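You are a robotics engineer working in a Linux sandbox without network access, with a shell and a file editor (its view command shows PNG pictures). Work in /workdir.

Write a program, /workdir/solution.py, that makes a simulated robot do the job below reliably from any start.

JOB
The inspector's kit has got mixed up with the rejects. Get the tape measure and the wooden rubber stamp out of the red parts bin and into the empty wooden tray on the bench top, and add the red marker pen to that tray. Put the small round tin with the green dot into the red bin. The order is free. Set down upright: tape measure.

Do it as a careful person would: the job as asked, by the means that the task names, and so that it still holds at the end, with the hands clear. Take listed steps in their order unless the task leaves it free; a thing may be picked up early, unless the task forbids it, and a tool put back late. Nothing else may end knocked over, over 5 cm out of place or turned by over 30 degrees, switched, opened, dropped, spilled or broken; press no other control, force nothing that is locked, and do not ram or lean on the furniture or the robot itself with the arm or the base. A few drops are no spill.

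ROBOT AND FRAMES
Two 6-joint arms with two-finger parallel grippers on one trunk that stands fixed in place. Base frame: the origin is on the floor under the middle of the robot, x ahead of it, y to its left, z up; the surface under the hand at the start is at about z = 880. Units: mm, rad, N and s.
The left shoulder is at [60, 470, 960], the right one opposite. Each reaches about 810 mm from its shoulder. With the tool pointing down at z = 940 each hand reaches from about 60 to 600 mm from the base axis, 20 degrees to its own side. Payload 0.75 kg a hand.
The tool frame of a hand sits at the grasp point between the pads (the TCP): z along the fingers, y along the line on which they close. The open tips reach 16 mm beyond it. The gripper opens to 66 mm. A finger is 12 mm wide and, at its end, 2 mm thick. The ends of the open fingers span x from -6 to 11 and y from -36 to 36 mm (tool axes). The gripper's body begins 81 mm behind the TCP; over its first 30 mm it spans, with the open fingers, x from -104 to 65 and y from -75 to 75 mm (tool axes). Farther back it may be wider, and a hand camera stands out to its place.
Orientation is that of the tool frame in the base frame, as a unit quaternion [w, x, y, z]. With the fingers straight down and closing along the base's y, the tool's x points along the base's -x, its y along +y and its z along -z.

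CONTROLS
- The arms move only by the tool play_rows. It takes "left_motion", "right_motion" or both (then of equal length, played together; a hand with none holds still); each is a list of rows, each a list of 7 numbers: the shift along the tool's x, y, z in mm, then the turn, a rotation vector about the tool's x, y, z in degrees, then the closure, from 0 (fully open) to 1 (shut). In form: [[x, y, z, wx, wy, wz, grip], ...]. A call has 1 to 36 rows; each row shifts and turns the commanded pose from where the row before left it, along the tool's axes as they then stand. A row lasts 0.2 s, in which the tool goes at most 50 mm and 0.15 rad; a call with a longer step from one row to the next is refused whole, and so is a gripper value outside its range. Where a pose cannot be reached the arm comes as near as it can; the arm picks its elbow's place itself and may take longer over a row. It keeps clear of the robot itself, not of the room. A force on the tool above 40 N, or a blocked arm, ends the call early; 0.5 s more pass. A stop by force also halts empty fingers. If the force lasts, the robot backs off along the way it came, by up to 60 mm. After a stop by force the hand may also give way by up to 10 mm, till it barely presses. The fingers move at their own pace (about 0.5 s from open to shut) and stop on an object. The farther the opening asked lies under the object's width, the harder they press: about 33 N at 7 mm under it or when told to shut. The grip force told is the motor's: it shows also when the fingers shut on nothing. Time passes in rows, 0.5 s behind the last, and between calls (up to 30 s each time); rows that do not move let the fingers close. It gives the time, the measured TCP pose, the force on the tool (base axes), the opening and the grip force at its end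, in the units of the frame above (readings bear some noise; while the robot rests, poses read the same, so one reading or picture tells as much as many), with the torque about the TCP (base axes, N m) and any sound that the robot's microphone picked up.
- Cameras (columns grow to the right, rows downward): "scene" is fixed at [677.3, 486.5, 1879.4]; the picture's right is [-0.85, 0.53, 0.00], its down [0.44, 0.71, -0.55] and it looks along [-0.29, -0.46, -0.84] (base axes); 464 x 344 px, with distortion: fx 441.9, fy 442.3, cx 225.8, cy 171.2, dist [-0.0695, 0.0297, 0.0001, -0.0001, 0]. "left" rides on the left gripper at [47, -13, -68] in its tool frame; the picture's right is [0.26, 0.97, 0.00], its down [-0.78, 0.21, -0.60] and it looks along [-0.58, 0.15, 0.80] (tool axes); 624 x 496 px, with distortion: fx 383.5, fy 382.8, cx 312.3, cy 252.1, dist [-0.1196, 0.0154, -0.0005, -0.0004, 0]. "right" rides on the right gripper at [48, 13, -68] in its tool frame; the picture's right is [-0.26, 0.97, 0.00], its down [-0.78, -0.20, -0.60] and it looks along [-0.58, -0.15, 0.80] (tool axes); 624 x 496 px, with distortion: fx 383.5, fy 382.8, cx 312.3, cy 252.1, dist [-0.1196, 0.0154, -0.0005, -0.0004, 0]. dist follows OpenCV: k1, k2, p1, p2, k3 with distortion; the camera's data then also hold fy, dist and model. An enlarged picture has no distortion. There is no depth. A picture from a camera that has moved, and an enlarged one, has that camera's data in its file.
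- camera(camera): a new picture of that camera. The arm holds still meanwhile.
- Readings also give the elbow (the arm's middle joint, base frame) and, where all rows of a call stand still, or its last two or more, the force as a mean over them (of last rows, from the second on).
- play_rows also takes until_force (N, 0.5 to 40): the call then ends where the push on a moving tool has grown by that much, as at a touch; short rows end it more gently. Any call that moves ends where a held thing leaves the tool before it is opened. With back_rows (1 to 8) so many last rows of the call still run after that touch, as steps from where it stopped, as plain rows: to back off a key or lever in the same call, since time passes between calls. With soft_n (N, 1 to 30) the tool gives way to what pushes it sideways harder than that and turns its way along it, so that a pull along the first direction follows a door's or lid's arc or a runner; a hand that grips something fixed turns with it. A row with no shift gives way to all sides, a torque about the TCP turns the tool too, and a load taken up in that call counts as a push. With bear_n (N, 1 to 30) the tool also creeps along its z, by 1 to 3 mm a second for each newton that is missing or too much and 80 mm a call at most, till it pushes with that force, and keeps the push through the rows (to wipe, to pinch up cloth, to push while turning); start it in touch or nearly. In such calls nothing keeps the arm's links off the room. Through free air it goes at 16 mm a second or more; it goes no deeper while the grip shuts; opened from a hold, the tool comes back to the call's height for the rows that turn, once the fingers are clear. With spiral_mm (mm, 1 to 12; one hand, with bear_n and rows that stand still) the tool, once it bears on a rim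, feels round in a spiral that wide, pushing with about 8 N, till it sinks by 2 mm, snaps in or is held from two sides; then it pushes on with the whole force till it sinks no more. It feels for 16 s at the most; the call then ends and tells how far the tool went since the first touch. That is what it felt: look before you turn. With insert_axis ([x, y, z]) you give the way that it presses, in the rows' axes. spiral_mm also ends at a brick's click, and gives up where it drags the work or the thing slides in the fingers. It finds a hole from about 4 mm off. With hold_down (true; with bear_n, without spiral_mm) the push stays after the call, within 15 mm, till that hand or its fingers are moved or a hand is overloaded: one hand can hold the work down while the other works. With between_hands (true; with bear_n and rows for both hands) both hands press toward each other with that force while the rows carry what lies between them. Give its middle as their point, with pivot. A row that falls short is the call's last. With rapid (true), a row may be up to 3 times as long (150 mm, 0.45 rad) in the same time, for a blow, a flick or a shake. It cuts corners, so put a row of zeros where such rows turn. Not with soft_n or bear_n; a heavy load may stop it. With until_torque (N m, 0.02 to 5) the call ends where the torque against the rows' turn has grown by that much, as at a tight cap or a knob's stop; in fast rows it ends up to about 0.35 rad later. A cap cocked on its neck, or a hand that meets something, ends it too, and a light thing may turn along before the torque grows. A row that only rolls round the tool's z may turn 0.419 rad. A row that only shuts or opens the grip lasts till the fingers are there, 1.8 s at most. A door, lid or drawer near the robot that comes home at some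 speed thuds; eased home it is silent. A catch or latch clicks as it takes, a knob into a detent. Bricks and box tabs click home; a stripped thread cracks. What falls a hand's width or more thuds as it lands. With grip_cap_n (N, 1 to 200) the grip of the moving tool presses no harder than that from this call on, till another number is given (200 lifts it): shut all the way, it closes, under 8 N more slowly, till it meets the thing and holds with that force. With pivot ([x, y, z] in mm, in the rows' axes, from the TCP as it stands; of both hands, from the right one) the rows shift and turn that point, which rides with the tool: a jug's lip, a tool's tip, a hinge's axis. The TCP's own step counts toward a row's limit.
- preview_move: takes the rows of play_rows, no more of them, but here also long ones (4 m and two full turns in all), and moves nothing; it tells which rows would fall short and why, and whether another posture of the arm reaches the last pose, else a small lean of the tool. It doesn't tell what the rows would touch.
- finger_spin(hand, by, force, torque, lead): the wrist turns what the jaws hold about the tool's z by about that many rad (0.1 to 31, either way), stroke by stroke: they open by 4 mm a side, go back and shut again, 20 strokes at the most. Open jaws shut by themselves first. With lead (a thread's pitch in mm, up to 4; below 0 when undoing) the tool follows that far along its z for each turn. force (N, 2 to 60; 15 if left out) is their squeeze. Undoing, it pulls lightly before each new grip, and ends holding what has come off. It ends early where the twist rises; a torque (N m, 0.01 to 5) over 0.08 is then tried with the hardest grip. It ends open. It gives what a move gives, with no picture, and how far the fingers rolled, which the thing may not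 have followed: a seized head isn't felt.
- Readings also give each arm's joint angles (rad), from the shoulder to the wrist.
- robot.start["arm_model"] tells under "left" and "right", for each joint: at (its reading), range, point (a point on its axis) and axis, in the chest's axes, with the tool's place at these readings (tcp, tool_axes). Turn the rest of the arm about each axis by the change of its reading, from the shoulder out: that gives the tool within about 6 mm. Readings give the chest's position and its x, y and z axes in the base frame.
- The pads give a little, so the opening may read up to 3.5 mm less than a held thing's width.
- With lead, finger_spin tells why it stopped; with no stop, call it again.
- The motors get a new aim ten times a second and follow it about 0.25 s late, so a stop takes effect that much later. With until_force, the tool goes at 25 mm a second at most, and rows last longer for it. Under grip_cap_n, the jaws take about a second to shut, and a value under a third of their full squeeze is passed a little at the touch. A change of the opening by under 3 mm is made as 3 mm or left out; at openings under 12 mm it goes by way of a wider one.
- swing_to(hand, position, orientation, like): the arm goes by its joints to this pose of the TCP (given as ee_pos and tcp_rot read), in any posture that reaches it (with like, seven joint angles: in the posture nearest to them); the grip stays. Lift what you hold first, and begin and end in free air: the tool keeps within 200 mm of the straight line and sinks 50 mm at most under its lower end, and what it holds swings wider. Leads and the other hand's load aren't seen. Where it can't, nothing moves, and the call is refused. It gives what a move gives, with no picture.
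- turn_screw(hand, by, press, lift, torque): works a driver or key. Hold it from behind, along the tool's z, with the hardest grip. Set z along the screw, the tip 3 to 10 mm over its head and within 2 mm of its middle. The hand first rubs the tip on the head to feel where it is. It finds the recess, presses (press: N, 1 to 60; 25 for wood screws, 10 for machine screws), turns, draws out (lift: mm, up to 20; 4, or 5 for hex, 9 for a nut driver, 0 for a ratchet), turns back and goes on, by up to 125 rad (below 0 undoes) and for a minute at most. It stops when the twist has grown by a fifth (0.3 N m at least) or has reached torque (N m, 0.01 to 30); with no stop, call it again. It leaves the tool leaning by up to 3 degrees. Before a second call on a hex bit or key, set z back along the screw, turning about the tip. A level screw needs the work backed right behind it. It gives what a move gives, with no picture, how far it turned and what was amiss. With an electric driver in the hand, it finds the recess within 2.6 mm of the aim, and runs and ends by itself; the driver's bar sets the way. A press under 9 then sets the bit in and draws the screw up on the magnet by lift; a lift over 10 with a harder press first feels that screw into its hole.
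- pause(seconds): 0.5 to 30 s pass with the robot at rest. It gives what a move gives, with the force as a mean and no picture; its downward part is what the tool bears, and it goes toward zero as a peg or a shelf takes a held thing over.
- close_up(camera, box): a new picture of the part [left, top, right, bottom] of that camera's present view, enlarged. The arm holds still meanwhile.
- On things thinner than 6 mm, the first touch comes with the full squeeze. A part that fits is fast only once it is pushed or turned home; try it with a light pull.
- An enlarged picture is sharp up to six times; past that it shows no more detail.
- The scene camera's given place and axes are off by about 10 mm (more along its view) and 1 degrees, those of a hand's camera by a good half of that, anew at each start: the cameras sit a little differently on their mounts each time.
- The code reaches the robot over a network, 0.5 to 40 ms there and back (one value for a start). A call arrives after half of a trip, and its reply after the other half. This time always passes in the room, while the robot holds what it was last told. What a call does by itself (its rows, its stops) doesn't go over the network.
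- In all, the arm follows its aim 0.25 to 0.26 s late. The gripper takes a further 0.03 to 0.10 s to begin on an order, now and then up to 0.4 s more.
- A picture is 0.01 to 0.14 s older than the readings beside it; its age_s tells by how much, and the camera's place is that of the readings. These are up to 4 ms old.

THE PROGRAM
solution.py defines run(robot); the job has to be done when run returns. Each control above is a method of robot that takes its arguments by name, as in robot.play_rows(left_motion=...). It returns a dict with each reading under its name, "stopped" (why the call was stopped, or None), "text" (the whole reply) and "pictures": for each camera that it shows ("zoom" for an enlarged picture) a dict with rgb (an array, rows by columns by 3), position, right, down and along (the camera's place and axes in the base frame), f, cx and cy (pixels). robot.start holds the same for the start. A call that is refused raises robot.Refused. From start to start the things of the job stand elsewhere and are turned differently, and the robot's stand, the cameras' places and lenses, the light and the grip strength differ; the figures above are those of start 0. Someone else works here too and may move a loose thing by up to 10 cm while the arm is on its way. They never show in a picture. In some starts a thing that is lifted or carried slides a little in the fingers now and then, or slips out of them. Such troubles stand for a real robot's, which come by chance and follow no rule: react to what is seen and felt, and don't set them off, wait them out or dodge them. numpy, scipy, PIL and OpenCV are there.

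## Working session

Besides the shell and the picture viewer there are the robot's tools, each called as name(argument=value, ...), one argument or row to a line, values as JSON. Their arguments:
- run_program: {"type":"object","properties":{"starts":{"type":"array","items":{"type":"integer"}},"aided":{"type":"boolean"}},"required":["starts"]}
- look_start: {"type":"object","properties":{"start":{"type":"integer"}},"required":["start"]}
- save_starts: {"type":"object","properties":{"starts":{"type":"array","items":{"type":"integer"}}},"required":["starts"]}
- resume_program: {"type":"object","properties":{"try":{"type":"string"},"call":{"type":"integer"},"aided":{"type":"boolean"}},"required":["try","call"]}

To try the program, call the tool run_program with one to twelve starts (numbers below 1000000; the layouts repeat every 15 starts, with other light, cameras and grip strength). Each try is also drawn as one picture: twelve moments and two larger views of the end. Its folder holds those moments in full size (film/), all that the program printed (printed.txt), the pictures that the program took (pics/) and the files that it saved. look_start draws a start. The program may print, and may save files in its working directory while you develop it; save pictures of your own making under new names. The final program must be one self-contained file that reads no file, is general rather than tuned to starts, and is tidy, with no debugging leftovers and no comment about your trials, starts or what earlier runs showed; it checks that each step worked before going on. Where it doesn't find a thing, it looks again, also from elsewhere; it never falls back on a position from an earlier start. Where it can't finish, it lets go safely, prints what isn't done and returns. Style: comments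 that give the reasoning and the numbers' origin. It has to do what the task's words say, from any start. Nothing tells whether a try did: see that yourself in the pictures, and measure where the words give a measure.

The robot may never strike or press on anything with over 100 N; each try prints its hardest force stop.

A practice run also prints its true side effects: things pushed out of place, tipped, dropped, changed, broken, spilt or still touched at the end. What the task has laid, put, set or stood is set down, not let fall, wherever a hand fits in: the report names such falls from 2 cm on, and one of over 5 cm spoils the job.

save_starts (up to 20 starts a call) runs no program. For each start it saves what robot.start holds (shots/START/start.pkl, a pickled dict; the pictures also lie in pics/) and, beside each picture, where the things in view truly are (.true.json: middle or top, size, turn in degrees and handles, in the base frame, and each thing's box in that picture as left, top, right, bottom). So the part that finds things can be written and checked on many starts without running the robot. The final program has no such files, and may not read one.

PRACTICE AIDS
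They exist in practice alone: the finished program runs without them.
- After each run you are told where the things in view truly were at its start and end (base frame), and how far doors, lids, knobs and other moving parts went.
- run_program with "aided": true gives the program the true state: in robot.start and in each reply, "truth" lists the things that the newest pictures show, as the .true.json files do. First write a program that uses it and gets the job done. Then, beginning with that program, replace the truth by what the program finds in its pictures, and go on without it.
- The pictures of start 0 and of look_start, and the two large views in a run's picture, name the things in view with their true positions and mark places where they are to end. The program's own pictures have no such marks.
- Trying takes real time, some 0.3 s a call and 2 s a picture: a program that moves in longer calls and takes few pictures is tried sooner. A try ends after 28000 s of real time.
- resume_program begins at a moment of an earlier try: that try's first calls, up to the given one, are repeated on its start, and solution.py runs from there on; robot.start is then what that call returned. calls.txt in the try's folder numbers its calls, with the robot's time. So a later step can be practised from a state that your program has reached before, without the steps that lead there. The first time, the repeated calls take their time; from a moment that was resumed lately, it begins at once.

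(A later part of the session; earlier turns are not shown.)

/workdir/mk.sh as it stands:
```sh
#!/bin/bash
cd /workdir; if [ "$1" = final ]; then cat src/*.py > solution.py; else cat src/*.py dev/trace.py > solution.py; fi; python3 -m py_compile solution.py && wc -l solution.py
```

```bash
cd /workdir && cat src/50_plan.py
```

```text
# ---------------------------------------------------------------------------------- planning

ALL_ROUND, LENGTHWISE = np.radians(np.arange(0, 360, 15)), np.array([0, np.pi])
LEANS = np.radians(np.arange(-45, 30, 5))  # beyond +25 degrees the thing is out of the picture
# A thing's width between the pads, and the opening for coming down on it. The holds are poses on
# it, at the pads' middle and with y along the closing line; each has a cost. With a run-up, the
# fingers come down farther from the thing's middle by that share, and then move in.
Grip = namedtuple("Grip", "width opening holds costs run_up")


def plain_grip(width, opening, turns, costs_by_place):
    holds = [flat_pose(*place, turns) for place in costs_by_place]
    costs = np.repeat(list(costs_by_place.values()), len(turns))
    return Grip(width, opening, np.concatenate(holds), costs, 0.0)


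# Tall things are held above their middle, so that they hang upright, but deep enough to stay in
# the fingers if they slide. On flat ones the tips stay some 3 mm off the ground.
GRIPS = {
    "tape": plain_grip(32.0, 58.0, LENGTHWISE, {(0, 0, 35): 0, (0, 0, 39): 4, (0, 0, 49): 60}),
    "stamp": plain_grip(25.5, 50.0, ALL_ROUND, {(0, 0, 46): 0, (0, 0, 52): 10, (0, 0, 58): 14}),
    "pen": plain_grip(16.0, 44.0, LENGTHWISE, {(3, 0, 8): 0, (-25, 0, 8): 4, (35, 0, 8): 4}),
    "tin": plain_grip(52.0, FULL_GAP, ALL_ROUND, {(0, 0, 7.5): 0}),
}
# On its side the tape measure is wider than the hand opens. It is taken across a chord 17 mm
# from its middle, at the top or at either end, where the rim slants by 21 degrees at the most.
CHORD_GRIP = Grip(62.5, FULL_GAP, np.concatenate([
    pose(about(1, angle), MIDDLES["tape"]) @ flat_pose(0, 0, 17, LENGTHWISE + np.pi / 2)
    for angle in np.radians([0, 107, -107])]), np.zeros(6), 0.6)
SLIDES = {"tape": 28.0, "stamp": 28.0, "pen": 12.0, "tin": 12.0}  # any more and it is let go
GOALS = {"pen": "tray", "stamp": "tray", "tape": "tray", "tin": "bin"}
# The flat pen goes in before the tall things stand in the way, and the bin is empty when the tin
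# comes. Within a stage the order is planned.
STAGES = (("pen",), ("tape", "stamp"), ("tin",))
# Preferred spots in the containers (y toward the left arm), which leave room for the others.
SPOTS = {"pen": (0, -38), "tape": (0, 28), "stamp": (0, 28), "tin": (0, 0)}
LENGTH = np.arange(-90, 91, 12.0)  # places along a container
LEAST_ROOM = 3.0  # the calibrated hand is within about 2 mm of its aim
HOVER = 55.0  # above a grasp, this keeps the tips over every thing's top
RUN_IN = 20.0  # a descent this long has every joint moving against its friction
RELAY_COST = 12.0  # a second grasp is as bad as having only 7 mm of room
Move = namedtuple("Move", "cost name hand grip grasp spot")


def grip_for(name, frame):
    return CHORD_GRIP if name == "tape" and abs(frame[2, 1]) > 0.9 else GRIPS[name]


def release_gap(grip):
    return min(grip.width + 16, FULL_GAP)


def run_up(name, grip, grasps):
    """Where the hand comes down for these grasps, in the thing's frame as they are."""
    outward = apply(grasps, PAD[None])[..., 0, :] - MIDDLES[name]
    return pose(place=grip.run_up * outward) @ grasps


def crowding(room):
    """The cost of passing this near to something: it begins at 16 mm and is steep under 9."""
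    cost = (np.maximum(16 - room, 0) / 4) ** 2 + np.maximum(9 - room, 0) ** 2
    return np.where(room < LEAST_ROOM, np.inf, cost)


def strain(hand, tools):
    """A cost that keeps the arm off its limits and the fingers near the vertical."""
    q, reach = inverse(hand, tools)
    cost = (3 * (1 + tools[..., 2, 2]) + (np.maximum(reach - 560, 0) / 17) ** 2
            + (np.maximum(330 - reach, 0) / 30) ** 2 + (np.maximum(0.8 - q[..., 4], 0) / 0.2) ** 2
            + (np.maximum(np.abs(q[..., 5]) - 2.5, 0) / 0.3) ** 2 + 0.05 * np.abs(q[..., 5]))
    return np.where(reachable(hand, tools), cost, np.inf)


def nearer_hand(frame):
    return "left" if frame[1, 3] > 0 else "right"


def upright(frame):
    return pose(place=frame[:3, 3])


def stance_for(name, frame):
    """A thing as it rests in this pose, but along x and with its middle over the origin."""
    turn = about(2, -yaw_of(frame)) @ frame[:3, :3]
    lowest = (CORNERS[name] @ turn.T)[:, 2].min()
    return pose(turn, -np.r_[(turn @ MIDDLES[name])[:2], lowest])


class Planner:
    """Chooses grasps, set-downs and ways for moving one thing among all the others."""

    CELL, ORIGIN, SIZE = 2.5, np.array([140.0, -680.0, BENCH_Z]), (224, 544, 152)

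    def __init__(self, world, name=None):
        """Fills a grid over the bench with the distance to the nearest obstacle, up to 30 mm.
        Floors are left out, as fingertips and things are meant to come close to them."""
        self.world, self.name = world, name
        self.field = np.full(self.SIZE, 30, np.float32)
        obstacles = [(frame, solid) for other, frame in world.last_poses.items()
                     if other != name for solid in SHAPES[other][other in LANDMARKS:]]
        if world.anchor is not None:
            obstacles += [(world.anchor, solid) for solid in EQUIPMENT]
        for frame, solid in obstacles:
            corners = apply(frame, solid.corners)
            low, high = self.cell(corners.min(0) - 30), self.cell(corners.max(0) + 30) + 1
            x, y, z = np.ix_(*(start + self.CELL * np.arange(a, b)
                               for start, a, b in zip(self.ORIGIN, low, high)))
            gap = reduce(np.maximum, (np.float32(a * x + b * y) + np.float32(c * z + d)
                                      for a, b, c, d in solid.planes @ inv(frame)))
            part = self.field[tuple(map(slice, low, high))]
            np.minimum(part, gap, out=part)

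    def cell(self, points):
        cells = ((points - self.ORIGIN) / self.CELL + 0.5).astype(np.int32)
        return np.clip(cells, 0, np.array(self.SIZE) - 1)

    def room(self, frames, points):
        """For each frame, how far the points that ride with it stay from all obstacles."""
        return np.concatenate([
            self.field[tuple(self.cell(apply(batch, points)).T)].min(0)
            for batch in np.split(frames, range(200, len(frames), 200))])

    def hand_room(self, tools, grip, gap):
        """The hand's room on its way straight down to the poses, and while it shuts there."""
        rooms = [self.room(raised(tools, height), hand_points(gap)) for height in (0, 25, 50)]
        rooms += [self.room(tools, finger_points(between))
                  for between in np.arange(grip.width, gap, 12)]
        above_floors = apply(tools, HAND_BODY)[..., 2].min(-1) - BENCH_Z - FLOORS["tray"]
        return np.min(rooms + [above_floors], axis=0)

    def grasp_room(self, frame, grip, grasps):
        """The hand's room for taking the thing from a pose by these grasps."""
        stations = [grasps, run_up(self.name, grip, grasps)][:2 if grip.run_up else 1]
        return np.min([self.hand_room(frame @ at, grip, grip.opening) for at in stations], axis=0)

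    def grasps(self, frame, grip):
        """Tool poses that shut the fingers level on the thing, by hold and lean, and costs."""
        holds = (frame @ grip.holds)[:, None]
        yaws = np.arctan2(-holds[..., 0, 1], holds[..., 1, 1])
        tools = pointing_down(holds[..., :3, 3], yaws, LEANS) @ pose(place=-PAD)
        costs = np.where(np.abs(holds[..., 2, 1]) < 0.05, grip.costs[:, None], np.inf)
        for tried in self.world.tried:  # glare or a blind spot would spoil a like try again
            same_lean = np.abs(tools[..., 2, 0] - tried[2, 0]) < 0.2
            same_turn = tools[..., :3, 1] @ tried[:3, 1] > 0.9
            costs = costs + (distance(tools, tried) < 30) * (4 * same_lean + 4 * same_turn)
        return tools, costs

    def container_spots(self, frame, band=LENGTH):
        """Poses inside its container for the thing taken from a pose, with their costs."""
        goal = GOALS[self.name]
        container = self.world.last_poses[goal]
        if (SHOULDER["left"] - container[:3, 3]) @ container[:3, 1] < 0:
            container = container @ flat_pose(0, 0, 0, np.pi)
        x, y, yaw = combinations(band, np.arange(-48, 49, 8), ALL_ROUND)
        stance = stance_for(self.name, upright(frame) if self.name == "tape" else frame)
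        local = flat_pose(x, y, FLOORS[goal], yaw) @ stance
        inside = (np.abs(apply(local, CORNERS[self.name])[..., :2]) < INSIDE[goal]).all((1, 2))
        spots = container @ local
        cost = np.linalg.norm((np.c_[x, y] - SPOTS[self.name]) * [1, 2], axis=1) / 40
        cost += np.sin(yaw) ** 2 * {"pen": 10, "tape": 3, "stamp": 1, "tin": 0}[self.name]
        if self.name == "tape":  # lengthwise on a single rib of the tray it would lean
            inside &= np.abs(np.cos(yaw)) > 0.3
        # The tray may overhang the bench, and must not be pressed down out there.
        inside &= (inv(self.world.anchor) @ spots)[:, 0, 3] > BENCH_FRONT + 15
        return spots[inside], cost[inside]

    def bench_spots(self, frame, hands):
        """Poses on the open bench, with costs that keep them near these arms and off the edge."""
        x, y, yaw = combinations(np.arange(BENCH_FRONT + 35, 100, 15), np.arange(-450, 300, 15),
                                 ALL_ROUND[::2])
        local = flat_pose(x, y, 0, yaw) @ stance_for(self.name, frame)
        margin = apply(local, CORNERS[self.name])[..., 0].min(1) - BENCH_FRONT
        spots = self.world.anchor @ local
        far = np.max([distance(spots, pose(place=SHOULDER[hand])) for hand in hands], axis=0)
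        free = (margin > 15) & (far < (660 if len(hands) > 1 else 450))
        free[free] = [self.world.container_of(self.name, spot) is None for spot in spots[free]]
        cost = np.maximum(far - 560, 0) / 20 + (np.maximum(60 - margin, 0) / 16) ** 2
        if grip_for(self.name, frame) is CHORD_GRIP:  # a hand will lean in from its top
            to_foot = np.arctan2(-spots[:, 1, 2], -spots[:, 0, 2])
            cost += 10 * (1 - np.cos(to_foot))
            for lean in np.radians([25, 45]):
                tools = pointing_down((spots @ CHORD_GRIP.holds[0])[:, :3, 3], to_foot, lean)
                cost[free] += crowding(self.room(tools[free], hand_points(FULL_GAP)[::4]))
        elif self.name in ("tape", "pen"):  # a hand leans along their length
            cost += 4 * np.cos(yaw_of(spots)) ** 2
        return spots[free], (cost + distance(spots, frame) / 200)[free]

    def best_set_down(self, hand, frame, grip, grasps, costs, spots, spot_costs):
        """The cheapest pair of a grasp and a spot, as (cost, grasp, spot). A long roll of the
        wrist between the two poses costs too, as it swings the thing over in a leaning hand."""
        spot_costs = spot_costs + crowding(np.min(
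            [self.room(raised(spots, height), SHELLS[self.name]) for height in (0, 60)], axis=0))
        spots, spot_costs = spots[spot_costs < np.inf], spot_costs[spot_costs < np.inf]
        i, j = combinations(np.flatnonzero(costs < np.inf), np.arange(len(spots)))
        tools = spots[j] @ grasps[i]
        roll = inverse(hand, tools)[0][:, 5] - inverse(hand, frame @ grasps)[0][i, 5]
        base = costs[i] + spot_costs[j] + strain(hand, tools) + roll ** 2 * (1.02 + tools[:, 2, 2])
        bound = base.copy()
        fit = bound < np.inf
        bound[fit] += crowding(self.room(tools[fit], HAND_BODY[::30]))  # quick and too lenient
        order, best = np.argsort(bound), (np.inf, None, None)
        for batch in np.split(order, range(50, len(order), 50)):
            if not len(batch) or bound[batch[0]] >= best[0]:
                break
            total = base[batch] + crowding(self.hand_room(tools[batch], grip, release_gap(grip)))
            if total.min() < best[0]:
                k = batch[total.argmin()]
                best = total.min(), grasps[i[k]], spots[j[k]]
        return best

    def best_move(self, frame, spots, spot_costs, grip=None):
        """The hand, the grasp and the spot that serve best to move the thing from a pose."""
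        grip = grip or grip_for(self.name, frame)
        moves = [Move(np.inf, self.name, None, grip, None, None)]
        tools, hold_costs = self.grasps(frame, grip)
        grasps = inv(frame) @ tools
        for hand in HANDS:
            costs = hold_costs + strain(hand, tools)
            fit = costs < np.inf
            if fit.any():
                costs[fit] += crowding(self.grasp_room(frame, grip, grasps[fit]))
                enough = {"tin": 1, "stamp": 4}.get(self.name)  # of the holds on a round thing
                costs[costs > np.sort(costs, axis=0)[:enough][-1]] = np.inf
                cost, grasp, spot = self.best_set_down(
                    hand, frame, grip, grasps.reshape(-1, 4, 4), costs.ravel(), spots, spot_costs)
                moves.append(Move(cost, self.name, hand, grip, grasp, spot))
        return min(moves, key=lambda move: move.cost)

    @cached_property
    def relays(self):
        """The best moves to the open bench: to where the other hand can take the thing over, and
        to where the same hand can grip it anew at another lean."""
        frame = self.world.poses[self.name]
        return [self.best_move(frame, *self.bench_spots(frame, hands))
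                for hands in (HANDS, [nearer_hand(frame)])]

    def best_route(self, homes):
        """The cost and the moves that take the thing to one of these spots, with their costs,
        directly or by way of the bench."""
        frame = self.world.poses[self.name]
        direct = self.best_move(frame, *homes)
        cost, route = direct.cost, [direct]
        for first in self.relays if cost > RELAY_COST else []:
            if first.cost + RELAY_COST < cost:
                second = self.best_move(first.spot, *homes)
                if first.cost + RELAY_COST + second.cost < cost:
                    cost, route = first.cost + RELAY_COST + second.cost, [first, second]
        return cost, route

    def best_way_home(self, band=LENGTH):
        return self.best_route(self.container_spots(self.world.poses[self.name], band))

    def best_drag(self):
        """The move that slides the lying tape measure, under the shut fingertips, to where the
        hand has the most room for a chord grip."""
        frame, hand = self.world.poses["tape"], hand_points(FULL_GAP)[::4]
        x, y = combinations(*[np.arange(-48, 49, 6)] * 2)
        spots, halfway = (flat_pose(x * share, y * share, 0, 0) @ frame for share in (1, 0.5))
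        grasps = inv(frame) @ self.grasps(frame, CHORD_GRIP)[0][:, LEANS > -0.1].reshape(-1, 4, 4)
        rooms = [np.minimum(self.room(spots @ grasp, hand), self.room(spots @ entry, hand))
                 for grasp, entry in zip(grasps, run_up("tape", CHORD_GRIP, grasps))]
        costs = 3 * crowding(np.max(rooms, axis=0)) + np.hypot(x, y) / 20
        costs[self.room(halfway, SHELLS["tape"]) < -2] = np.inf
        on_top = flat_pose(*middle_of("tape", frame) + [0, 0, 20], ALL_ROUND)
        tips = Grip(0.0, FULL_GAP, inv(frame) @ on_top, np.zeros(len(on_top)), 0.0)
        return self.best_move(frame, spots, costs, tips)

    def way(self, hand, start, end, body, load):
        """The legs from start to end: up, across and down, as low as leaves 22 mm of room.
        Body and load are points in the tool frame; the load may hang lower than it should."""
        best, lowest = (-np.inf, None), max(start[2, 3], end[2, 3])
        for extra, pull in zip(*combinations(np.arange(0, max(1210 - lowest, 1), 15), (0, 100))):
            up, down = (shaft(hand, tool, lowest + extra - tool[2, 3]) for tool in (start, end))
            across = path_between(hand, up[-1], down[-1])
            if pull:  # a bow toward the robot, away from the tall equipment
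                via = within_reach(hand, pose(place=(-pull, 0, 0)) @ across[len(across) // 2])
                across = path_between(hand, up[-1], via) + path_between(hand, via, down[-1])
            tools = np.array(up[-1:] + across)
            room = self.room(tools, body).min()
            if len(load):
                room = min(room, self.room(tools, load).min(),
                           self.room(raised(tools, -SLIDES[self.name]), load).min() + 12)
            if room > best[0]:
                best = room, (up, across, down[::-1])
            if room >= 22:
                break
        return best[1]


def next_move(world, names):
    """The first move of the cheapest plan for these things; None if none can be moved. Only a
    small part of the tray may be in an arm's reach, and the first thing must not block it for
    the second, so each order is tried with the first thing in each quarter of the tray."""
    plans = []
    for first, *others in permutations(names):
        planner = Planner(world, first)
        for band in np.split(LENGTH, 4 if others else 1):
            plans.append((*planner.best_way_home(band), others))
    best = (np.inf, None)
    for cost, route, others in sorted(plans, key=lambda plan: plan[0]):
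        if cost < best[0]:
            supposed = world.supposing(route[0].name, route[-1].spot)
            cost += sum(min(Planner(supposed, name).best_way_home()[0], 1000) for name in others)
            best = min(best, (cost, route[0]), key=lambda plan: plan[0])
    return best[1]


def rescue_move(world):
    """The next move for a tape measure that lies on its side, if there is one. It is stood up on
    the bench by a hand that takes it at a lean and rolls half round. From close quarters it is
    first taken out as it lies, and before that slid off the walls if the fingers need room."""
    frame = world.poses["tape"]
    if grip_for("tape", frame) is not CHORD_GRIP:
        return None
    planner = Planner(world, "tape")
    cost, route = planner.best_route(planner.bench_spots(upright(frame), [nearer_hand(frame)]))
    if cost > 5 * RELAY_COST:
        drag = planner.best_drag()
        if drag.cost < cost and distance(drag.spot, frame) > 10:
            return drag
    return route[0] if cost < np.inf else None
```

```bash
cd /workdir && cat src/60_arm.py src/70_job.py
```

```text
# -------------------------------------------------------------------------------------- arms

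# How far a joint trails its command, fitted to the readings: half its dead band, and what each
# mm of the wrist's overhang adds to the shoulder's dead band and to its sag.
SLACK = np.array([0.002, 0.006, 0.005, 0.002, 0.002, 0.002])
SLACK_PER_MM, SAG_PER_MM = np.outer([2.3e-5, -7e-5], [0, 1, 0, 0, 0, 0])


class Setback(Exception):
    """A step did not work out; the thing has to be looked at and planned for anew."""


class Arm:
    """Moves one hand to true poses, making up for its reading errors, sag and friction."""

    def __init__(self, robot, world, hand):
        self.robot, self.world, self.hand = robot, world, hand
        self.readings = robot.start
        self.aim = self.told  # the commanded pose, from which rows go on
        self.heading = np.zeros(6)  # the way in which each joint went last
        self.offset = np.zeros(6)  # what the joints trail by, beyond the model
        self.offset -= self.lead(self.joints(self.told))
        self.opening = FULL_GAP
        self.carrying = None  # the move whose thing is between the fingers

    @property
    def told(self):
        return told_pose(self.readings, self.hand)

    @property
    def tool(self):
        return self.world.true_tool(self.hand, self.told)

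    @property
    def gap(self):
        return self.readings[self.hand + "_finger_gap"]

    def joints(self, told):
        return inverse(self.hand, told)[0]

    def lead(self, q):
        """How far the command has to be ahead of these joint angles."""
        overhang = (about(1, q[1]) @ UPPER_ARM)[0] + FOREARM * np.sin(q[1] + q[2])
        return (self.offset + SAG_PER_MM * overhang
                + self.heading * (SLACK + SLACK_PER_MM * overhang))

    def play(self, steps):
        """Plays pose steps as rows, and tells why the robot stopped them, if it did."""
        grip = float(np.clip(1 - self.opening / FULL_GAP, 0, 1))
        rows = [[*step[:3, 3].tolist(), *np.degrees(rotvec(step[:3, :3])).tolist(), grip]
                for step in steps]
        for first in range(0, len(rows), 36):
            self.readings = self.robot.play_rows(**{self.hand + "_motion": rows[first:first + 36]})
            if self.readings["stopped"]:
                self.aim = self.told
                return self.readings["stopped"]
        return None

    def steps_along(self, path):
        """The steps of the command that take the joints through true poses."""
        q, steps = self.joints(self.told), []
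        for tool in path:
            q, before = self.joints(self.world.told_tool(self.hand, tool)), q
            self.heading = np.where(np.abs(q - before) > 0.001, np.sign(q - before), self.heading)
            aims = [self.joints(self.aim), q + self.lead(q)]
            end = forward(self.hand, aims[1])
            count = int(max(distance(self.aim, end) / 42, angle_between(self.aim, end) / 0.14)) + 1
            for joints in np.linspace(*aims, count + 1)[1:]:
                aim = forward(self.hand, joints)
                steps.append(inv(self.aim) @ aim)
                self.aim = aim
        return steps + [np.eye(4)]

    def follow(self, path, touching=False):
        """Goes through true poses. With the arm stretched, friction alone reads as up to 36 N
        and may trip the robot's stop at 40 N, so there a stopped move is taken up again."""
        for _ in range(2 if touching else 6):
            stopped = self.play(self.steps_along(path))
            self.check_load()
            q, reach = inverse(self.hand, self.told)
            if not stopped or reach < 560:
                break
            path = path[np.linalg.norm(self.joints(np.array(path)) - self.joints(self.tool),
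                                       axis=1).argmin():]
        if not touching:  # in touch, a lag tells nothing about the joints
            if stopped:
                raise Setback(stopped)
            self.offset += self.joints(self.aim) - q - self.lead(q)

    def check_load(self):
        move = self.carrying
        if move and self.gap < move.grip.width / 3:
            self.carrying = None
            self.world.lost[move.name] = self.world.resting(move.name, self.tool @ inv(move.grasp))
            raise Setback(f"the {LABELS[move.name]} slipped out of the fingers")

    def set_opening(self, opening):
        self.opening, tool = opening, self.tool
        if self.play([np.eye(4)] * 2):  # a stop halts the fingers and lets the arm sag
            self.follow([tool, tool], touching=True)

    def reach(self, path, within=None, tries=4):
        """Follows a path; with within, it corrects until the hand is that near the end."""
        self.follow(path)
        for _ in range(tries if within else 0):
            if distance(self.tool, path[-1]) < within and angle_between(self.tool, path[-1]) < 0.02:
                break
            self.follow(path[-1:])

    def move(self, goal, step, within=None, tries=4):
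        self.reach(path_between(self.hand, self.tool, within_reach(self.hand, goal), step),
                   within, tries)

    def lift(self, height):
        self.reach(shaft(self.hand, self.tool, height, 8)[1:])

    def withdraw(self):
        """Draws the fingers up clear of what they were at, and opens them fully."""
        self.lift(HOVER + 10)
        self.set_opening(FULL_GAP)

    def travel(self, goal, within=None):
        """Goes to the goal over whatever stands between."""
        move = self.carrying
        load = apply(inv(move.grasp), SHELLS[move.name]) if move else []
        up, across, down = Planner(self.world, move and move.name).way(
            self.hand, self.tool, goal, hand_points(self.gap), load)
        if distance(up[0], up[-1]) > 5:
            self.reach(up[1:], 6, 2)
        if distance(down[0], down[-1]) > 5:
            self.reach(across, 6, 2)
            self.reach(down[1:], within)
        else:
            self.reach(across + down[-1:], within)

    def nudge(self, height):
        """Shifts the command straight up or down, whatever the hand has done so far."""
        aim, self.aim = self.aim, raised(self.aim, height)
        stopped = self.play([inv(aim) @ self.aim, np.eye(4)])
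        self.check_load()
        return stopped

    def touch_down(self, goal, slide):
        """Lowers the load by feel, from RUN_IN above where it would touch if it had slid. The
        force reading is too rough for that, but the arm is soft (about 1.5 N a mm): the load
        stands when the hand stays behind its command. Friction can hold the hand back as well,
        so no joint may turn back on the way, and a touch high up needs three steps of proof."""
        self.follow(shaft(self.hand, raised(goal, slide), RUN_IN, 6)[::-1], touching=True)
        heights, stops = [self.tool[2, 3] - goal[2, 3]], 0
        while heights[-1] > -15 and len(heights) < 30:
            stopped = self.nudge(-4)
            heights.append(self.tool[2, 3] - goal[2, 3])
            if stopped:  # friction may have done that, so the proof begins anew
                heights, stops = heights[-1:], stops + 1
                if heights[-1] < 4 or stops == 5:
                    break
            steps = 2 if heights[-1] < 8 else 3
            sunk = heights[-1 - steps] - heights[-1] if len(heights) > steps else np.inf
            if sunk < 1.25 * steps:
                self.nudge(3 * steps - sunk)  # takes most of the pressure off
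                break

    def look(self):
        picture = self.robot.camera(camera=self.hand)["pictures"][self.hand]
        move, load = self.carrying, []
        if move:  # the thing covers the picture from where it should hang to where it may
            held = self.tool @ inv(move.grasp)
            load = [np.vstack(corners) for corners in zip(*(
                bodies_of(move.name, inv(self.tool) @ raised(held, -slide))
                for slide in (0, SLIDES[move.name])))]
        return self.world.observe(self.hand, picture, self.told, self.gap, load)


# --------------------------------------------------------------------------------------- job

def outlook(x, y, z, degrees, lean=0.0):
    return pointing_down((x, y, z), np.radians(degrees), np.radians(lean))


def outlook_over(frame):
    """The hand and its pose that bring a place into the open upper part of the picture."""
    x, y = frame[:2, 3]
    x, y = np.clip([x - 80, y + 20 * np.sign(y)], [260, -480], [420, 480])
    return nearer_hand(frame), outlook(x, y, 1135, 0)


# Each hand waits before its own shoulder and looks across the bench, above all but the frame.
PARKED = {"left": outlook(320, 430, 1150, -75), "right": outlook(320, -450, 1150, 75)}
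TRIES = 12  # grasps for one thing; a fruitless search for it or for a way to grasp it counts as 3


class Job:
    def __init__(self, robot):
        self.robot, self.world = robot, World()
        self.arms = {hand: Arm(robot, self.world, hand) for hand in HANDS}
        self.tries = Counter()
        self.unsettled = set()  # things that were gripped and have not been set down since

    # Looking

    def park(self, hand):
        if distance(self.arms[hand].tool, PARKED[hand]) > 60:
            self.arms[hand].travel(PARKED[hand])

    def go(self, hand, goal, within=None):
        """Takes a hand somewhere, once the other one is out of its way."""
        self.park("right" if hand == "left" else "left")
        self.arms[hand].travel(goal, within)

    def look(self, hand):
        """Updates all things from the hand's view, those that are known first."""
        view, held = self.arms[hand].look(), [arm.carrying.name for arm in self.arms.values()
                                              if arm.carrying]
        for name in sorted(GOALS, key=lambda name: name not in self.world.poses):
            if name not in held and not self.unknown(LANDMARKS):
                self.world.sight(view, name)

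    def look_from(self, hand, tool):
        self.go(hand, tool)
        self.look(hand)

    def outlooks(self, names):
        """Places to look from: over where the things were last, across the bench, down into the
        containers, and then over the rest of the bench."""
        lost = self.world.lost
        yield from [outlook_over(lost[name]) for name in names if name in lost]
        yield from PARKED.items()
        for name in LANDMARKS:
            if name in self.world.poses:
                yield outlook_over(self.world.poses[name])
        for x, y, degrees in ((330, 300, 0), (400, 300, 90), (400, 150, -90), (400, 100, 90)):
            yield "left", outlook(x, y, 1140, degrees, -10)
            yield "right", outlook(x, -y, 1140, -degrees, -10)

    def unknown(self, names):
        return [name for name in names if name not in self.world.poses]

    def survey(self, names, least=0):
        """Looks from one place after another until these things are known."""
        for count, (hand, tool) in enumerate(self.outlooks(self.unknown(names))):
            if count >= least and not self.unknown(names):
                break
            self.look_from(hand, tool)

    def is_home(self, name):
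        frame, goal = self.world.poses.get(name), GOALS[name]
        return (frame is not None and goal in self.world.poses
                and self.world.share_inside(name, frame, goal) > 0.97
                and (name != "tape" or frame[2, 2] > 0.9))

    # Handling

    def home_in(self, move):
        """Brings the hand over the thing, guided by pictures."""
        name, arm, world, grip = move.name, self.arms[move.hand], self.world, move.grip
        planned, entry = world.poses[name], run_up(name, grip, move.grasp)
        world.tried.append(planned @ move.grasp)
        self.go(move.hand, raised(planned @ entry, HOVER), within=3)
        for _ in range(3):
            if not world.sight(arm.look(), name) or self.unknown(LANDMARKS):
                world.lose(name)
                raise Setback(f"the {LABELS[name]} is not where it was")
            frame = world.poses[name]
            if (distance(frame, planned) > 20 or angle_between(frame, planned) > 0.35
                    or Planner(world, name).grasp_room(frame, grip, move.grasp[None]) < LEAST_ROOM):
                raise Setback(f"the {LABELS[name]} lies otherwise than planned for")
            hover = within_reach(move.hand, raised(frame @ entry, HOVER))
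            if distance(arm.tool, hover) < 5 and angle_between(arm.tool, hover) < 0.08:
                break
            arm.move(hover, 10, within=3)
        arm.set_opening(grip.opening if grip.width else 0)
        arm.reach(shaft(move.hand, raised(frame @ entry, 14), HOVER - 14, 8)[::-1], 2, tries=3)

    def drag(self, move):
        """Slides the thing below the hand to its spot. Aimed 8 mm too low, the soft arm presses
        with some 10 N, and the fingertips hold better than the ground does."""
        arm = self.arms[move.hand]
        start, end = (raised(frame @ move.grasp, -8)
                      for frame in (self.world.poses[move.name], self.spot()))
        arm.follow(shaft(move.hand, start, 22, 4)[::-1] + path_between(move.hand, start, end, 5),
                   touching=True)
        self.world.lose(move.name)
        arm.withdraw()

    def pick(self, move):
        """Shuts the fingers on the thing below the hand, and lifts it."""
        name, arm, world, grip = move.name, self.arms[move.hand], self.world, move.grip
        for grasp in [run_up(name, grip, move.grasp), move.grasp][0 if grip.run_up else 1:]:
            arm.move(world.poses[name] @ grasp, 4, within=2, tries=2)
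        if world.sight(arm.look(), name) and distance(arm.tool, world.poses[name] @ move.grasp) > 8:
            raise Setback(f"the {LABELS[name]} is not between the fingers")
        arm.set_opening(0)
        world.lose(name)
        if abs(arm.gap - grip.width) > 6:
            raise Setback(f"the fingers missed the {LABELS[name]}")
        arm.carrying = move
        self.unsettled.add(name)
        arm.lift(25)

    def check_spot(self, move):
        """Keeps the spot for a load if it is still free and in reach, or else aims at the best
        other one: in the thing's container, or failing that on the bench."""
        planner, spot = Planner(self.world, move.name), self.spot()
        for spots in (lambda: (spot[None], np.zeros(1)), lambda: planner.container_spots(spot),
                      lambda: planner.bench_spots(spot, [move.hand])):
            best = planner.best_set_down(move.hand, spot, move.grip, move.grasp[None], np.zeros(1),
                                         *spots())
            if best[0] < np.inf:
                self.aim_at(move.name, best[2])
                return

    def put(self, hand):
        """Carries the load to its spot, checks the spot by a picture, and sets the load down."""
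        arm = self.arms[hand]
        move = arm.carrying

        def above_spot():
            return raised(self.spot() @ move.grasp, SLIDES[move.name] + RUN_IN)

        self.go(hand, above_spot(), within=4)
        for _ in range(3):
            self.look(hand)
            self.survey(LANDMARKS)
            self.check_spot(move)
            hover = within_reach(hand, above_spot())
            if distance(arm.tool, hover) < 10 and angle_between(arm.tool, hover) < 0.15:
                break
            self.go(hand, above_spot(), within=4)
        self.release(arm, self.spot())
        self.look(hand)

    def aim_at(self, name, spot):
        """Notes a spot relative to a container, whose pose is corrected with every picture."""
        self.ground = self.world.container_of(name, spot) or "bin"
        self.local_spot = inv(self.world.last_poses[self.ground]) @ spot

    def spot(self):
        return self.world.last_poses[self.ground] @ self.local_spot

    def release(self, arm, spot):
        """Sets the load down on a spot below it, and draws the fingers up clear of it."""
        move = arm.carrying
        arm.touch_down(spot @ move.grasp, SLIDES[move.name])
        self.world.settle(move.name, spot)
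        self.unsettled.discard(move.name)
        arm.carrying = None
        arm.set_opening(release_gap(move.grip))
        if move.grip.run_up:
            arm.move(arm.tool @ inv(move.grasp) @ run_up(move.name, move.grip, move.grasp), 4)
        arm.withdraw()

    def free_hands(self):
        """Ends with both hands open and clear. A load is set down, never let fall."""
        for hand, arm in self.arms.items():
            if arm.carrying:
                self.put(hand)
            elif arm.opening < FULL_GAP:
                arm.set_opening(max(arm.opening, min(arm.gap + 16, FULL_GAP)))
                arm.withdraw()

    # The whole

    def next_move(self):
        """What to do next; None if nothing is left that can be done. A thing that fell into its
        container is taken up and set down properly, if the hand gets at it there."""
        for stage in STAGES:
            while True:
                names = [name for name in stage if self.tries[name] < TRIES
                         and (name in self.unsettled or not self.is_home(name))]
                if not names:
                    break
                self.survey([*LANDMARKS, *names])
                if self.unknown(LANDMARKS):
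                    return None
                names = [name for name in names if name in self.unsettled or not self.is_home(name)]
                known = [name for name in names if name in self.world.poses]
                move = "tape" in known and rescue_move(self.world) or next_move(self.world, known)
                if move:
                    return move
                for name in names:
                    self.tries[name] += 3
                    if name in self.world.poses:  # it may lie otherwise than it seemed
                        self.look_from(*outlook_over(self.world.poses[name]))
        return None

    def work(self):
        surveyed = inspected = False
        for _ in range(5 * TRIES):
            try:
                if not surveyed:  # four views from different sides calibrate both arms
                    self.survey([*LANDMARKS, *GOALS], least=4)
                    surveyed = True
                self.free_hands()
                move = self.next_move()
                if move:
                    inspected = False
                    self.tries[move.name] += 1
                    self.aim_at(move.name, move.spot)
                    self.home_in(move)
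                    if move.grip.width:
                        self.pick(move)
                        self.put(move.hand)
                    else:
                        self.drag(move)
                elif inspected or self.unknown(LANDMARKS):
                    break
                else:
                    for name in LANDMARKS:
                        self.look_from(*outlook_over(self.world.last_poses[name]))
                    inspected = True
            except (Setback, self.robot.Refused) as setback:
                print(setback)

    def wind_up(self):
        """Puts down what is still held right where it is, and draws both hands back."""
        for hand, arm in self.arms.items():
            try:
                if arm.carrying:
                    held = arm.tool @ inv(arm.carrying.grasp)
                    self.release(arm, self.world.resting(arm.carrying.name, held))
                self.park(hand)
            except (Setback, self.robot.Refused) as setback:
                print(setback)


def run(robot):
    job = Job(robot)
    job.work()
    job.wind_up()
    for name, goal in GOALS.items():
        if not job.is_home(name):
            print(f"Not done: the {LABELS[name]} was not seen in its place in the {goal}.")
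```

```bash
cd /workdir && ./mk.sh && cd dev && cat t8.py && cat t41.py && cat trace.py
```

```text
1818 solution.py
from common import *
import json, cat
from multiprocessing import Pool
np.set_printoptions(suppress=True,linewidth=200,precision=1)
TN={'tape':'tape','stamp':'stamp','pen':'marker','tin':'desiccant','bin':'reject bin','tray':'empty wooden'}
def layout(s):
    T={}
    for f in glob.glob(f'/workdir/shots/{s}/pics/*.true.json'):
        j=json.load(open(f)); j=j if isinstance(j,list) else j.get('things',j)
        for n,k in TN.items():
            t=tr({'truth':j},k)
            if t: T[n]=(*t['centre'][:2],t['yaw'])
    T['bin']=(T['tape'][0]+40,T['tape'][1],-90); T['stamp']=(T['tape'][0]+85,T['tape'][1],-90)
    T.setdefault('tray',(420,-130,-90))
    w=World()
    for n in ('bin','tray'): w.poses[n]=flat_pose(*T[n][:2],880,np.radians(T[n][2]+90))
    for n in LABELS: w.poses[n]=w.resting(n,flat_pose(*T[n][:2],880,np.radians(T[n][2])))
    return w
def plan(s):
    w=layout(s); t0=time.time(); out=[]
    for stage in STAGES:
        for k in range(5):
            todo=[n for n in stage if w.container_of(n,w.poses[n])!=GOALS[n]]
            if not todo: break
            m=next_move(w,todo)
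            if m is None: out.append(f'NO PLAN {todo}'); break
            n,h=m.name,m.hand; p=Planner(w,n); a,b=w.poses[n]@m.grasp,m.spot@m.grasp
            via='' if w.container_of(n,m.spot) else f' BENCH{m.spot[:2,3].round()}{np.degrees(yaw_of(m.spot)):.0f}'
            out.append(f"{n} {h[0]}{via} c{m.cost:.0f} z{apply(m.grasp,PAD[None])[0,2]:.0f} l{-np.degrees(np.arcsin(a[2,0])):.0f} rm{p.hand_room(a[None],m.grip,m.grip.opening)[0]:.0f}/{p.hand_room(b[None],m.grip,release_gap(m.grip))[0]:.0f}/{p.room(m.spot[None],SHELLS[n])[0]:.0f} r{inverse(h,a)[1]:.0f}/{inverse(h,b)[1]:.0f} p{inverse(h,a)[0][4]:.1f}/{inverse(h,b)[0][4]:.1f}")
            w.poses[n]=m.spot
    return f"{s} "+' | '.join(o for o in out if not (o.startswith('pen') and int(o.split()[2][1:])<4))+f' {time.time()-t0:.0f}s'
if __name__=='__main__':
    for a in sys.argv[2:]: exec(a)
    with Pool(2) as P:
        for l in P.imap(plan,eval(sys.argv[1])): print(l,flush=True)
from t8 import *
def lying(seed):
    rng=np.random.default_rng(seed); w=layout(seed%15); t0=time.time()
    m=next_move(w,['pen']); w.poses['pen']=m.spot
    for k in range(2):
        m=next_move(w,['tape','stamp'])
        if m.name!='stamp': break
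        w.poses['stamp']=m.spot
        if w.container_of('stamp',m.spot): break
    p=Planner(w,'tape'); b=w.poses['bin'][:3,3]
    for _ in range(999):
        s=rng.choice([-1,1]); yaw=np.radians(-90+rng.normal(0,25))
        if WHERE=='bin':
            f=pose(about(2,yaw)@about(0,s*np.pi/2)); c=b+[-40,0,0]+f[:3,2]*rng.uniform(15,45)+[0,rng.normal(0,10),0]
        elif WHERE=='bench': f=pose(about(2,rng.uniform(0,7))@about(0,s*np.pi/2)); c=np.r_[b[0]+rng.uniform(-140,20),rng.uniform(-250,350),0]
        else: f=pose(about(2,rng.uniform(0,7))@about(0,s*np.pi/2)); c=w.poses['tray'][:3,3]+[*rng.uniform(-100,100,2),0]
        f[:3,3]=c-f[:3,:3]@MIDDLES['tape']; f=w.resting('tape',f)
        if p.room(f[None],SHELLS['tape'])[0]>0.5 and (w.container_of('tape',f) or 'bench')==WHERE: break
    w.poses['tape']=f; out=[f"{seed} rel{(middle_of('tape',f)-b)[:2].round()} top{np.degrees(np.arctan2(f[1,2],f[0,2])):.0f}"]
    for k in range(8):
        todo=[n for n in ('tape','stamp') if w.container_of(n,w.poses[n])!='tray' or w.poses[n][2,2]<0.9]
        if not todo: break
        m=rescue_move(w) or next_move(w,todo)
        if m is None: out.append(f'NO PLAN {todo}'); break
        n,h=m.name,m.hand; a,b2=w.poses[n]@m.grasp,m.spot@m.grasp
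        out.append(f"{n[0]}{h[0]} {'DRAG' if m.grip.width==0 else 'up' if m.spot[2,2]>.9 else 'ly'}>{(w.container_of(n,m.spot) or 'b')[0]} c{m.cost:.0f}"+(f' {m.spot[:2,3].round()}{np.degrees(yaw_of(m.spot)):.0f}' if VERB else '')+(f" {apply(m.grasp,PAD[None])[0,[0,2]].round()} l{-np.degrees(np.arcsin(a[2,0])):.0f}/{-np.degrees(np.arcsin(b2[2,0])):.0f}" if m.grip is CHORD_GRIP else ''))
        w.poses[n]=m.spot
    return ' | '.join(out)+f' {time.time()-t0:.0f}s'
WHERE=sys.argv[1]; VERB=len(sys.argv)>3
if __name__=='__main__':
    with Pool(2) as P:
        for l in P.imap(lying,eval(sys.argv[2])): print(l,flush=True)


# ======================================================================= DEV ONLY
import pickle as _pk, time as _time, traceback as _tb, os as _os
_TN={'tape':'tape','stamp':'stamp','pen':'marker','tin':'desiccant','bin':'reject bin','tray':'empty wooden'}
_log=open('trace.txt','w'); _calls=[]; _state={'n':0,'truth':{},'pic':0}
np.set_printoptions(suppress=True,linewidth=220,precision=1)
def _say(*a): print(f"[{_state['n']}]",*a,file=_log,flush=True)
def _desc(t): return f"{t[:3,3].round(1)} yaw{(np.degrees(np.arctan2(t[1,1],t[0,1]))+90)%360-180:.0f} lean{-np.degrees(np.arcsin(t[2,0])):.0f} side{np.degrees(np.arcsin(t[2,1])):.0f}"
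def _inhand(t,r):
    for h,a in _state.get('arms',{}).items():
        if a.carrying and _TN[a.carrying.name] in t['name'] and h+'_ee_pos' in r:
            T=a.world.true_tool(h,told_pose(r,h))@inv(a.carrying.grasp); m=middle_of(a.carrying.name,T)
            return ['| held-model',(np.array(t['centre'])-m).round(),f"tilt {np.degrees(np.arccos(min(T[2,2],1))):.0f} gap {r[h+'_finger_gap']}"]
    return []
_wrapped_job=Job.__init__
def _jinit(s,r): _wrapped_job(s,r); _state['arms']=s.arms
Job.__init__=_jinit
class _Robot:
    def __init__(s,r): s.r=r; s.start=r.start; s.Refused=r.Refused; _calls.append(('start',None,r.start))
    def __getattr__(s,k):
        def f(**kw):
            _state['n']+=1; r=getattr(s.r,k)(**kw); _calls.append((k,kw,r))
            if r.get('stopped'): _say('STOPPED',r['stopped'][:110])
            for l in r['text'].split('\n'):
                if not any(l.startswith(p) for p in('time','left_','right_','chest','left joints','right joints','stops so far','stopped in')) and l.strip() and k!='camera': _say('TEXT',l[:200])
            if r.get('truth'):
                for t in r['truth']:
                    for n,key in _TN.items():
                        if key in t['name'] and 'centre' in t:
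                            v=(t['centre'],t['yaw'],t['tilt'],t['foot_top_z'][0])
                            if _state['truth'].get(n)!=v: _say('   TRUTH',n,*v,*_inhand(t,r))
                            _state['truth'][n]=v
            return r
        return f
def _wrap(cls,name,before=None,after=None):
    old=getattr(cls,name)
    def new(s,*a,**k):
        if before: before(s,*a,**k)
        try: r=old(s,*a,**k)
        except Setback as e:
            if not getattr(e,'told',0): _say('SETBACK',name,e); e.told=1
            raise
        if after: after(s,r,*a,**k)
        return r
    setattr(cls,name,new)
def _flush():
    if 'view' not in _state: return
    v,w,n=_state.pop('view'); im=((255*np.clip(v.rgb[:,:,::-1]/255.,0,1)**0.7).astype(np.uint8)*v.valid[...,None]).copy()
    for name,f in _state.get('poses',{}).items():
        for u in v.project(v.outline(bodies_of(name,f),4)[0]): cv2.circle(im,tuple(np.round(u).astype(int).tolist()),1,(0,255,0),-1)
    cv2.putText(im,f'{n} {v.hand}',(8,26),0,0.9,(0,255,255),2); _os.makedirs('ov',exist_ok=True); cv2.imwrite(f'ov/{n:04d}.jpg',im)
def _looked(s,v):
    _flush(); w=s.world; _state['view']=(v,w,_state['n']); _state['poses']=dict(w.poses); fit=getattr(w,'fit',np.zeros(1))
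    _say('look',s.hand,_desc(s.tool),f'gap {s.gap} n={len(fit)} med={np.median(abs(fit)) if len(fit) else 0:.2f}',*[f"{n} {w.poses[n][:2,3].round(1)} {np.degrees(yaw_of(w.poses[n])):.0f}" if n in w.poses else 'NO '+n for n in LANDMARKS])
    pk=[(_state['n'],s.hand,s.gap,_pk.dumps({**{k:x for k,x in vars(w).items() if k!='best'},'told':s.told,'carrying':s.carrying and (s.carrying.cost,s.carrying.name,s.carrying.hand,s.carrying.grasp,s.carrying.spot),'truth':dict(_state['truth'])}))]; _calls.append(('world',pk,None))
def _sighted(s,r,v,name,*a,**k):
    f=s.poses.get(name); _state['poses']=dict(s.poses)
    if r: _say('   sight',name,middle_of(name,f).round(1),f'{np.degrees(yaw_of(f)):.0f} tilt {np.degrees(np.arccos(min(f[2,2],1))):.0f}',_state.pop('q',''),_state.pop('found',''))
    elif f is None: _say('   missing',name)
    _state.pop('q',''); _state.pop('found','')
_wrap(Arm,'look',after=_looked); _wrap(World,'sight',after=_sighted)
_wrap(World,'refine',after=lambda s,r,*a:_state.setdefault('q',f'q{r.quality:.2f} s{r.share:.2f}'))
_wrap(World,'find',after=lambda s,r,*a:_state.update(found=f'FOUND q{r.quality:.2f}' if r.frame is not None else ''))
_wrap(World,'has_moved',after=lambda s,r,v,n:r and _say('MOVED',n))
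_wrap(World,'enter_landmark',after=lambda s,r,v,nm,*a:(_say('landmarks',*[f"{n} {s.poses[n][:2,3].round(1)} {np.degrees(yaw_of(s.poses[n])):.0f}" for n in LANDMARKS if n in s.poses]),_state.pop('q',''),_state.pop('found','')))
_wrap(Arm,'reach',lambda s,*a,**k:_state.update(m=_state['n']),lambda s,r,p,*a,**k:_say('move',s.hand,_desc(p[-1]),'err',(s.tool[:3,3]-p[-1][:3,3]).round(1),f"{np.degrees(angle_between(s.tool,p[-1])):.1f}deg calls {_state['n']-_state['m']} gap {s.gap} F",np.round(s.readings[s.hand+'_contact_force'])))
_wrap(Arm,'set_opening',after=lambda s,r,o:_say('opening',s.hand,o,'->',s.gap,s.readings[s.hand+'_finger_force']))
_wrap(Job,'pick'); _wrap(Job,'drag',lambda s,m:_say('=== DRAG')); _wrap(Job,'home_in',lambda s,m:_say('=== PICK',m.name,m.hand,f'cost {m.cost:.0f} z{apply(m.grasp,PAD[None])[0,2]:.0f} spot',m.spot[:3,3])); _wrap(Job,'put',lambda s,h:_say('=== PUT',h))
_wrap(Arm,'touch_down',after=lambda s,r,g,*a:(_say('touch',s.hand,'err',(s.tool[:3,3]-g[:3,3]).round(1),f"{np.degrees(angle_between(s.tool,g)):.1f}deg"),))
_wrap(Job,'free_hands'); _wrap(Job,'next_move'); _wrap(Job,'wind_up',lambda s:_say('=== END')); _wrap(Job,'look_from')
_run=run
def run(robot):
    t=_time.time()
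    try: _run(_Robot(robot))
    except Exception: _say(_tb.format_exc()); print(_tb.format_exc()[-600:])
    finally:
        _flush(); _say('end',round(_time.time()-t),'s'); _pk.dump(_calls,open('calls.pkl','wb'))
```

```bash
cd /workdir/dev && (OMP_NUM_THREADS=1 timeout 550 python3 t8.py 'range(15)' > /tmp/t8.out 2>&1 &) ; OMP_NUM_THREADS=1 timeout 550 python3 t41.py bench 'range(15)' > /tmp/t41b.out 2>&1; sleep 5; cat /tmp/t8.out | cut -c1-220; cat /tmp/t41b.out | cut -c1-220
```

```text
0 tape l BENCH[285. -65.]-90 c18 z39 l-5 rm15/10/21 r524/585 p1.3/1.5 | tape r c8 z35 l25 rm9/14/11 r418/517 p0.8/0.9 | stamp l c24 z58 l-25 rm10/15/15 r536/589 p1.2/1.3 | tin l c4 z7 l10 rm30/9/27 r330/564 p1.0/1.6 71s
1 tape l BENCH[380. 360.]-90 c2 z35 l-5 rm13/28/18 r551/383 p1.5/1.2 | tape l c7 z35 l-40 rm27/15/17 r341/576 p1.1/1.0 | stamp l c5 z46 l15 rm10/22/14 r563/573 p1.3/1.3 | tin l c4 z7 l10 rm30/9/27 r400/542 p0.9/1.3 35s
2 tape l c10 z35 l-5 rm13/10/10 r519/587 p1.4/1.6 | stamp l c9 z46 l15 rm9/15/12 r516/574 p1.1/1.3 | tin l c4 z7 l10 rm30/9/27 r328/537 p1.1/1.5 22s
3 tape l BENCH[375. 235.]-90 c2 z35 l-5 rm13/15/30 r556/439 p1.5/1.2 | tape l c14 z35 l-45 rm28/10/9 r341/589 p0.9/1.1 | stamp l BENCH[420. 220.]-120 c2 z46 l10 rm12/17/30 r570/442 p1.4/1.0 | stamp l c7 z46 l25 rm30/12/1
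4 tape l BENCH[375. 235.]-90 c2 z35 l-5 rm13/15/24 r556/439 p1.5/1.2 | tape l c9 z35 l-45 rm28/12/13 r341/577 p0.9/1.3 | stamp l c39 z58 l-30 rm7/7/14 r547/590 p1.3/1.2 | tin l c4 z7 l10 rm30/9/27 r330/540 p0.9/1.2 57s
5 tape l c8 z35 l-5 rm13/10/16 r551/593 p1.5/1.6 | stamp l c16 z46 l20 rm8/11/9 r561/590 p1.3/1.3 | tin l c4 z7 l10 rm30/9/27 r330/542 p0.9/1.3 22s
6 tape l BENCH[375. 235.]-90 c2 z35 l-5 rm13/15/30 r556/439 p1.5/1.2 | tape l c8 z35 l-45 rm24/12/13 r341/581 p0.9/1.1 | stamp l c8 z46 l15 rm9/15/12 r549/576 p1.2/1.3 | tin l c4 z7 l10 rm30/9/27 r335/540 p0.8/1.2 43s
7 tape l c3 z35 l-5 rm13/15/18 r484/575 p1.3/1.5 | stamp l c6 z46 l15 rm10/14/16 r505/586 p1.2/1.4 | tin l c4 z7 l10 rm20/9/27 r367/483 p1.1/1.1 19s
8 tape l BENCH[375. 270.]-90 c2 z35 l-5 rm13/20/30 r488/397 p1.2/1.1 | tape l c6 z35 l-45 rm29/15/22 r334/579 p1.0/1.2 | stamp l c8 z46 l15 rm9/16/13 r516/578 p1.1/1.4 | tin l BENCH[435. 270.]-120 c2 z7 l-25 rm14/21/30 r
9 tape l BENCH[375. 270.]-90 c2 z35 l-5 rm13/18/18 r488/397 p1.2/1.1 | tape l c6 z35 l-45 rm17/15/22 r334/579 p1.0/1.2 | stamp l c8 z46 l15 rm9/16/13 r516/578 p1.1/1.4 | tin l c4 z7 l10 rm20/9/27 r332/514 p1.0/1.2 51s
10 tape l BENCH[435. 235.]-90 c2 z35 l-5 rm13/15/24 r556/484 p1.5/1.3 | tape l c14 z35 l-45 rm21/10/9 r397/589 p1.0/1.1 | stamp l BENCH[435. 235.]0 c2 z46 l-10 rm12/17/16 r563/488 p1.4/1.4 | stamp l c13 z46 l-45 rm21/12/
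11 stamp l BENCH[390. 190.]-150 c2 z46 l10 rm12/24/20 r566/448 p1.4/1.1 | stamp l c6 z46 l-45 rm30/17/20 r408/577 p1.1/0.7 | tape l BENCH[285. -65.]-90 c18 z39 l-5 rm15/10/21 r524/585 p1.3/1.5 | tape r c1 z35 l5 rm19/18/
12 stamp l c32 z52 l-25 rm7/8/23 r554/593 p1.3/1.2 | tape l BENCH[375. 235.]-90 c2 z35 l-5 rm13/15/30 r556/439 p1.5/1.2 | tape l c22 z35 l-45 rm24/11/6 r341/580 p0.9/1.4 | tin l c4 z7 l10 rm21/9/27 r390/540 p0.9/1.2 27s
13 tape l c9 z35 l-5 rm13/10/16 r519/594 p1.4/1.6 | stamp l c10 z46 l-15 rm10/15/12 r533/593 p1.3/1.4 | tin l BENCH[450. 270.]-30 c2 z7 l-20 rm20/24/30 r408/397 p0.7/0.8 | tin l c5 z7 l20 rm20/11/12 r403/491 p0.8/1.0 24s
14 stamp l BENCH[420. 220.]-120 c2 z46 l10 rm12/17/30 r570/442 p1.4/1.0 | stamp l c8 z46 l-45 rm30/15/11 r355/579 p0.8/0.7 | tape l BENCH[300. -65.]-90 c17 z35 l-5 rm13/7/24 r523/589 p1.3/1.5 | tape r c1 z35 l5 rm16/18/1
0 rel[  -3. -300.] top-89 | tr up>b c3 [-0. 50.] l-40/50 | sl up>t c24 | tr up>t c4 80s
1 rel[-98. 134.] top-32 | tl ly>b c5 [-16.  29.] l5/5 | tl up>b c10 [-0. 50.] l-20/70 | sl up>t c5 | tl up>t c7 48s
2 rel[-58. 165.] top-131 | tl ly>b c1 [16. 29.] l10/10 | tl up>b c6 [-0. 51.] l-25/65 | tl up>t c10 | sl up>t c5 50s
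3 rel[-114.  121.] top-78 | tl ly>b c2 [16. 29.] l-20/-20 | tl up>b c6 [-0. 51.] l-25/65 | tl up>t c13 | sl up>b c2 | sl up>t c7 58s
4 rel[-71. 153.] top-79 | tl ly>b c1 [-0. 51.] l-20/-20 | tl up>b c6 [-0. 51.] l-25/65 | tl up>b c0 | tl up>t c9 | sl up>t c39 89s
5 rel[ -94. -338.] top117 | tr up>b c4 [-0. 51.] l-25/65 | sl up>t c5 | tr up>t c4 30s
6 rel[-139.  267.] top71 | tl up>b c6 [-0. 51.] l-35/55 | tl up>t c9 | sl up>t c8 42s
7 rel[ -76. -362.] top6 | tr up>b c3 [-0. 50.] l-40/50 | sl up>t c2 | tr up>t c2 30s
8 rel[-14. 152.] top38 | tl ly>b c1 [16. 29.] l5/5 | tl up>b c10 [-0. 50.] l-20/70 | tl up>t c7 | sl up>t c8 67s
9 rel[   7. -354.] top-105 | tr up>b c2 [-0. 51.] l-35/55 | sl up>t c6 | tr up>t c1 43s
10 rel[-117.  127.] top-76 | tl ly>b c2 [-16.  29.] l-20/-20 | tl up>b c8 [-0. 51.] l-25/65 | tl up>b c0 | tl up>t c14 | sl up>b c2 | sl up>t c13 74s
11 rel[-119.  249.] top118 | tl up>b c13 [ 0. 51.] l-20/70 | tl up>b c19 | tr up>t c1 71s
12 rel[-122.  218.] top-1 | tl up>b c4 [ 0. 50.] l-40/50 | tl up>t c22 17s
13 rel[ -98. -324.] top-125 | tr up>b c7 [ 0. 51.] l-20/70 | sl up>t c4 | tr up>t c1 19s
14 rel[-36. 122.] top-65 | tl ly>b c4 [16. 29.] l25/25 | tl up>b c6 [-0. 51.] l-25/65 | tl up>t c32 35s
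```

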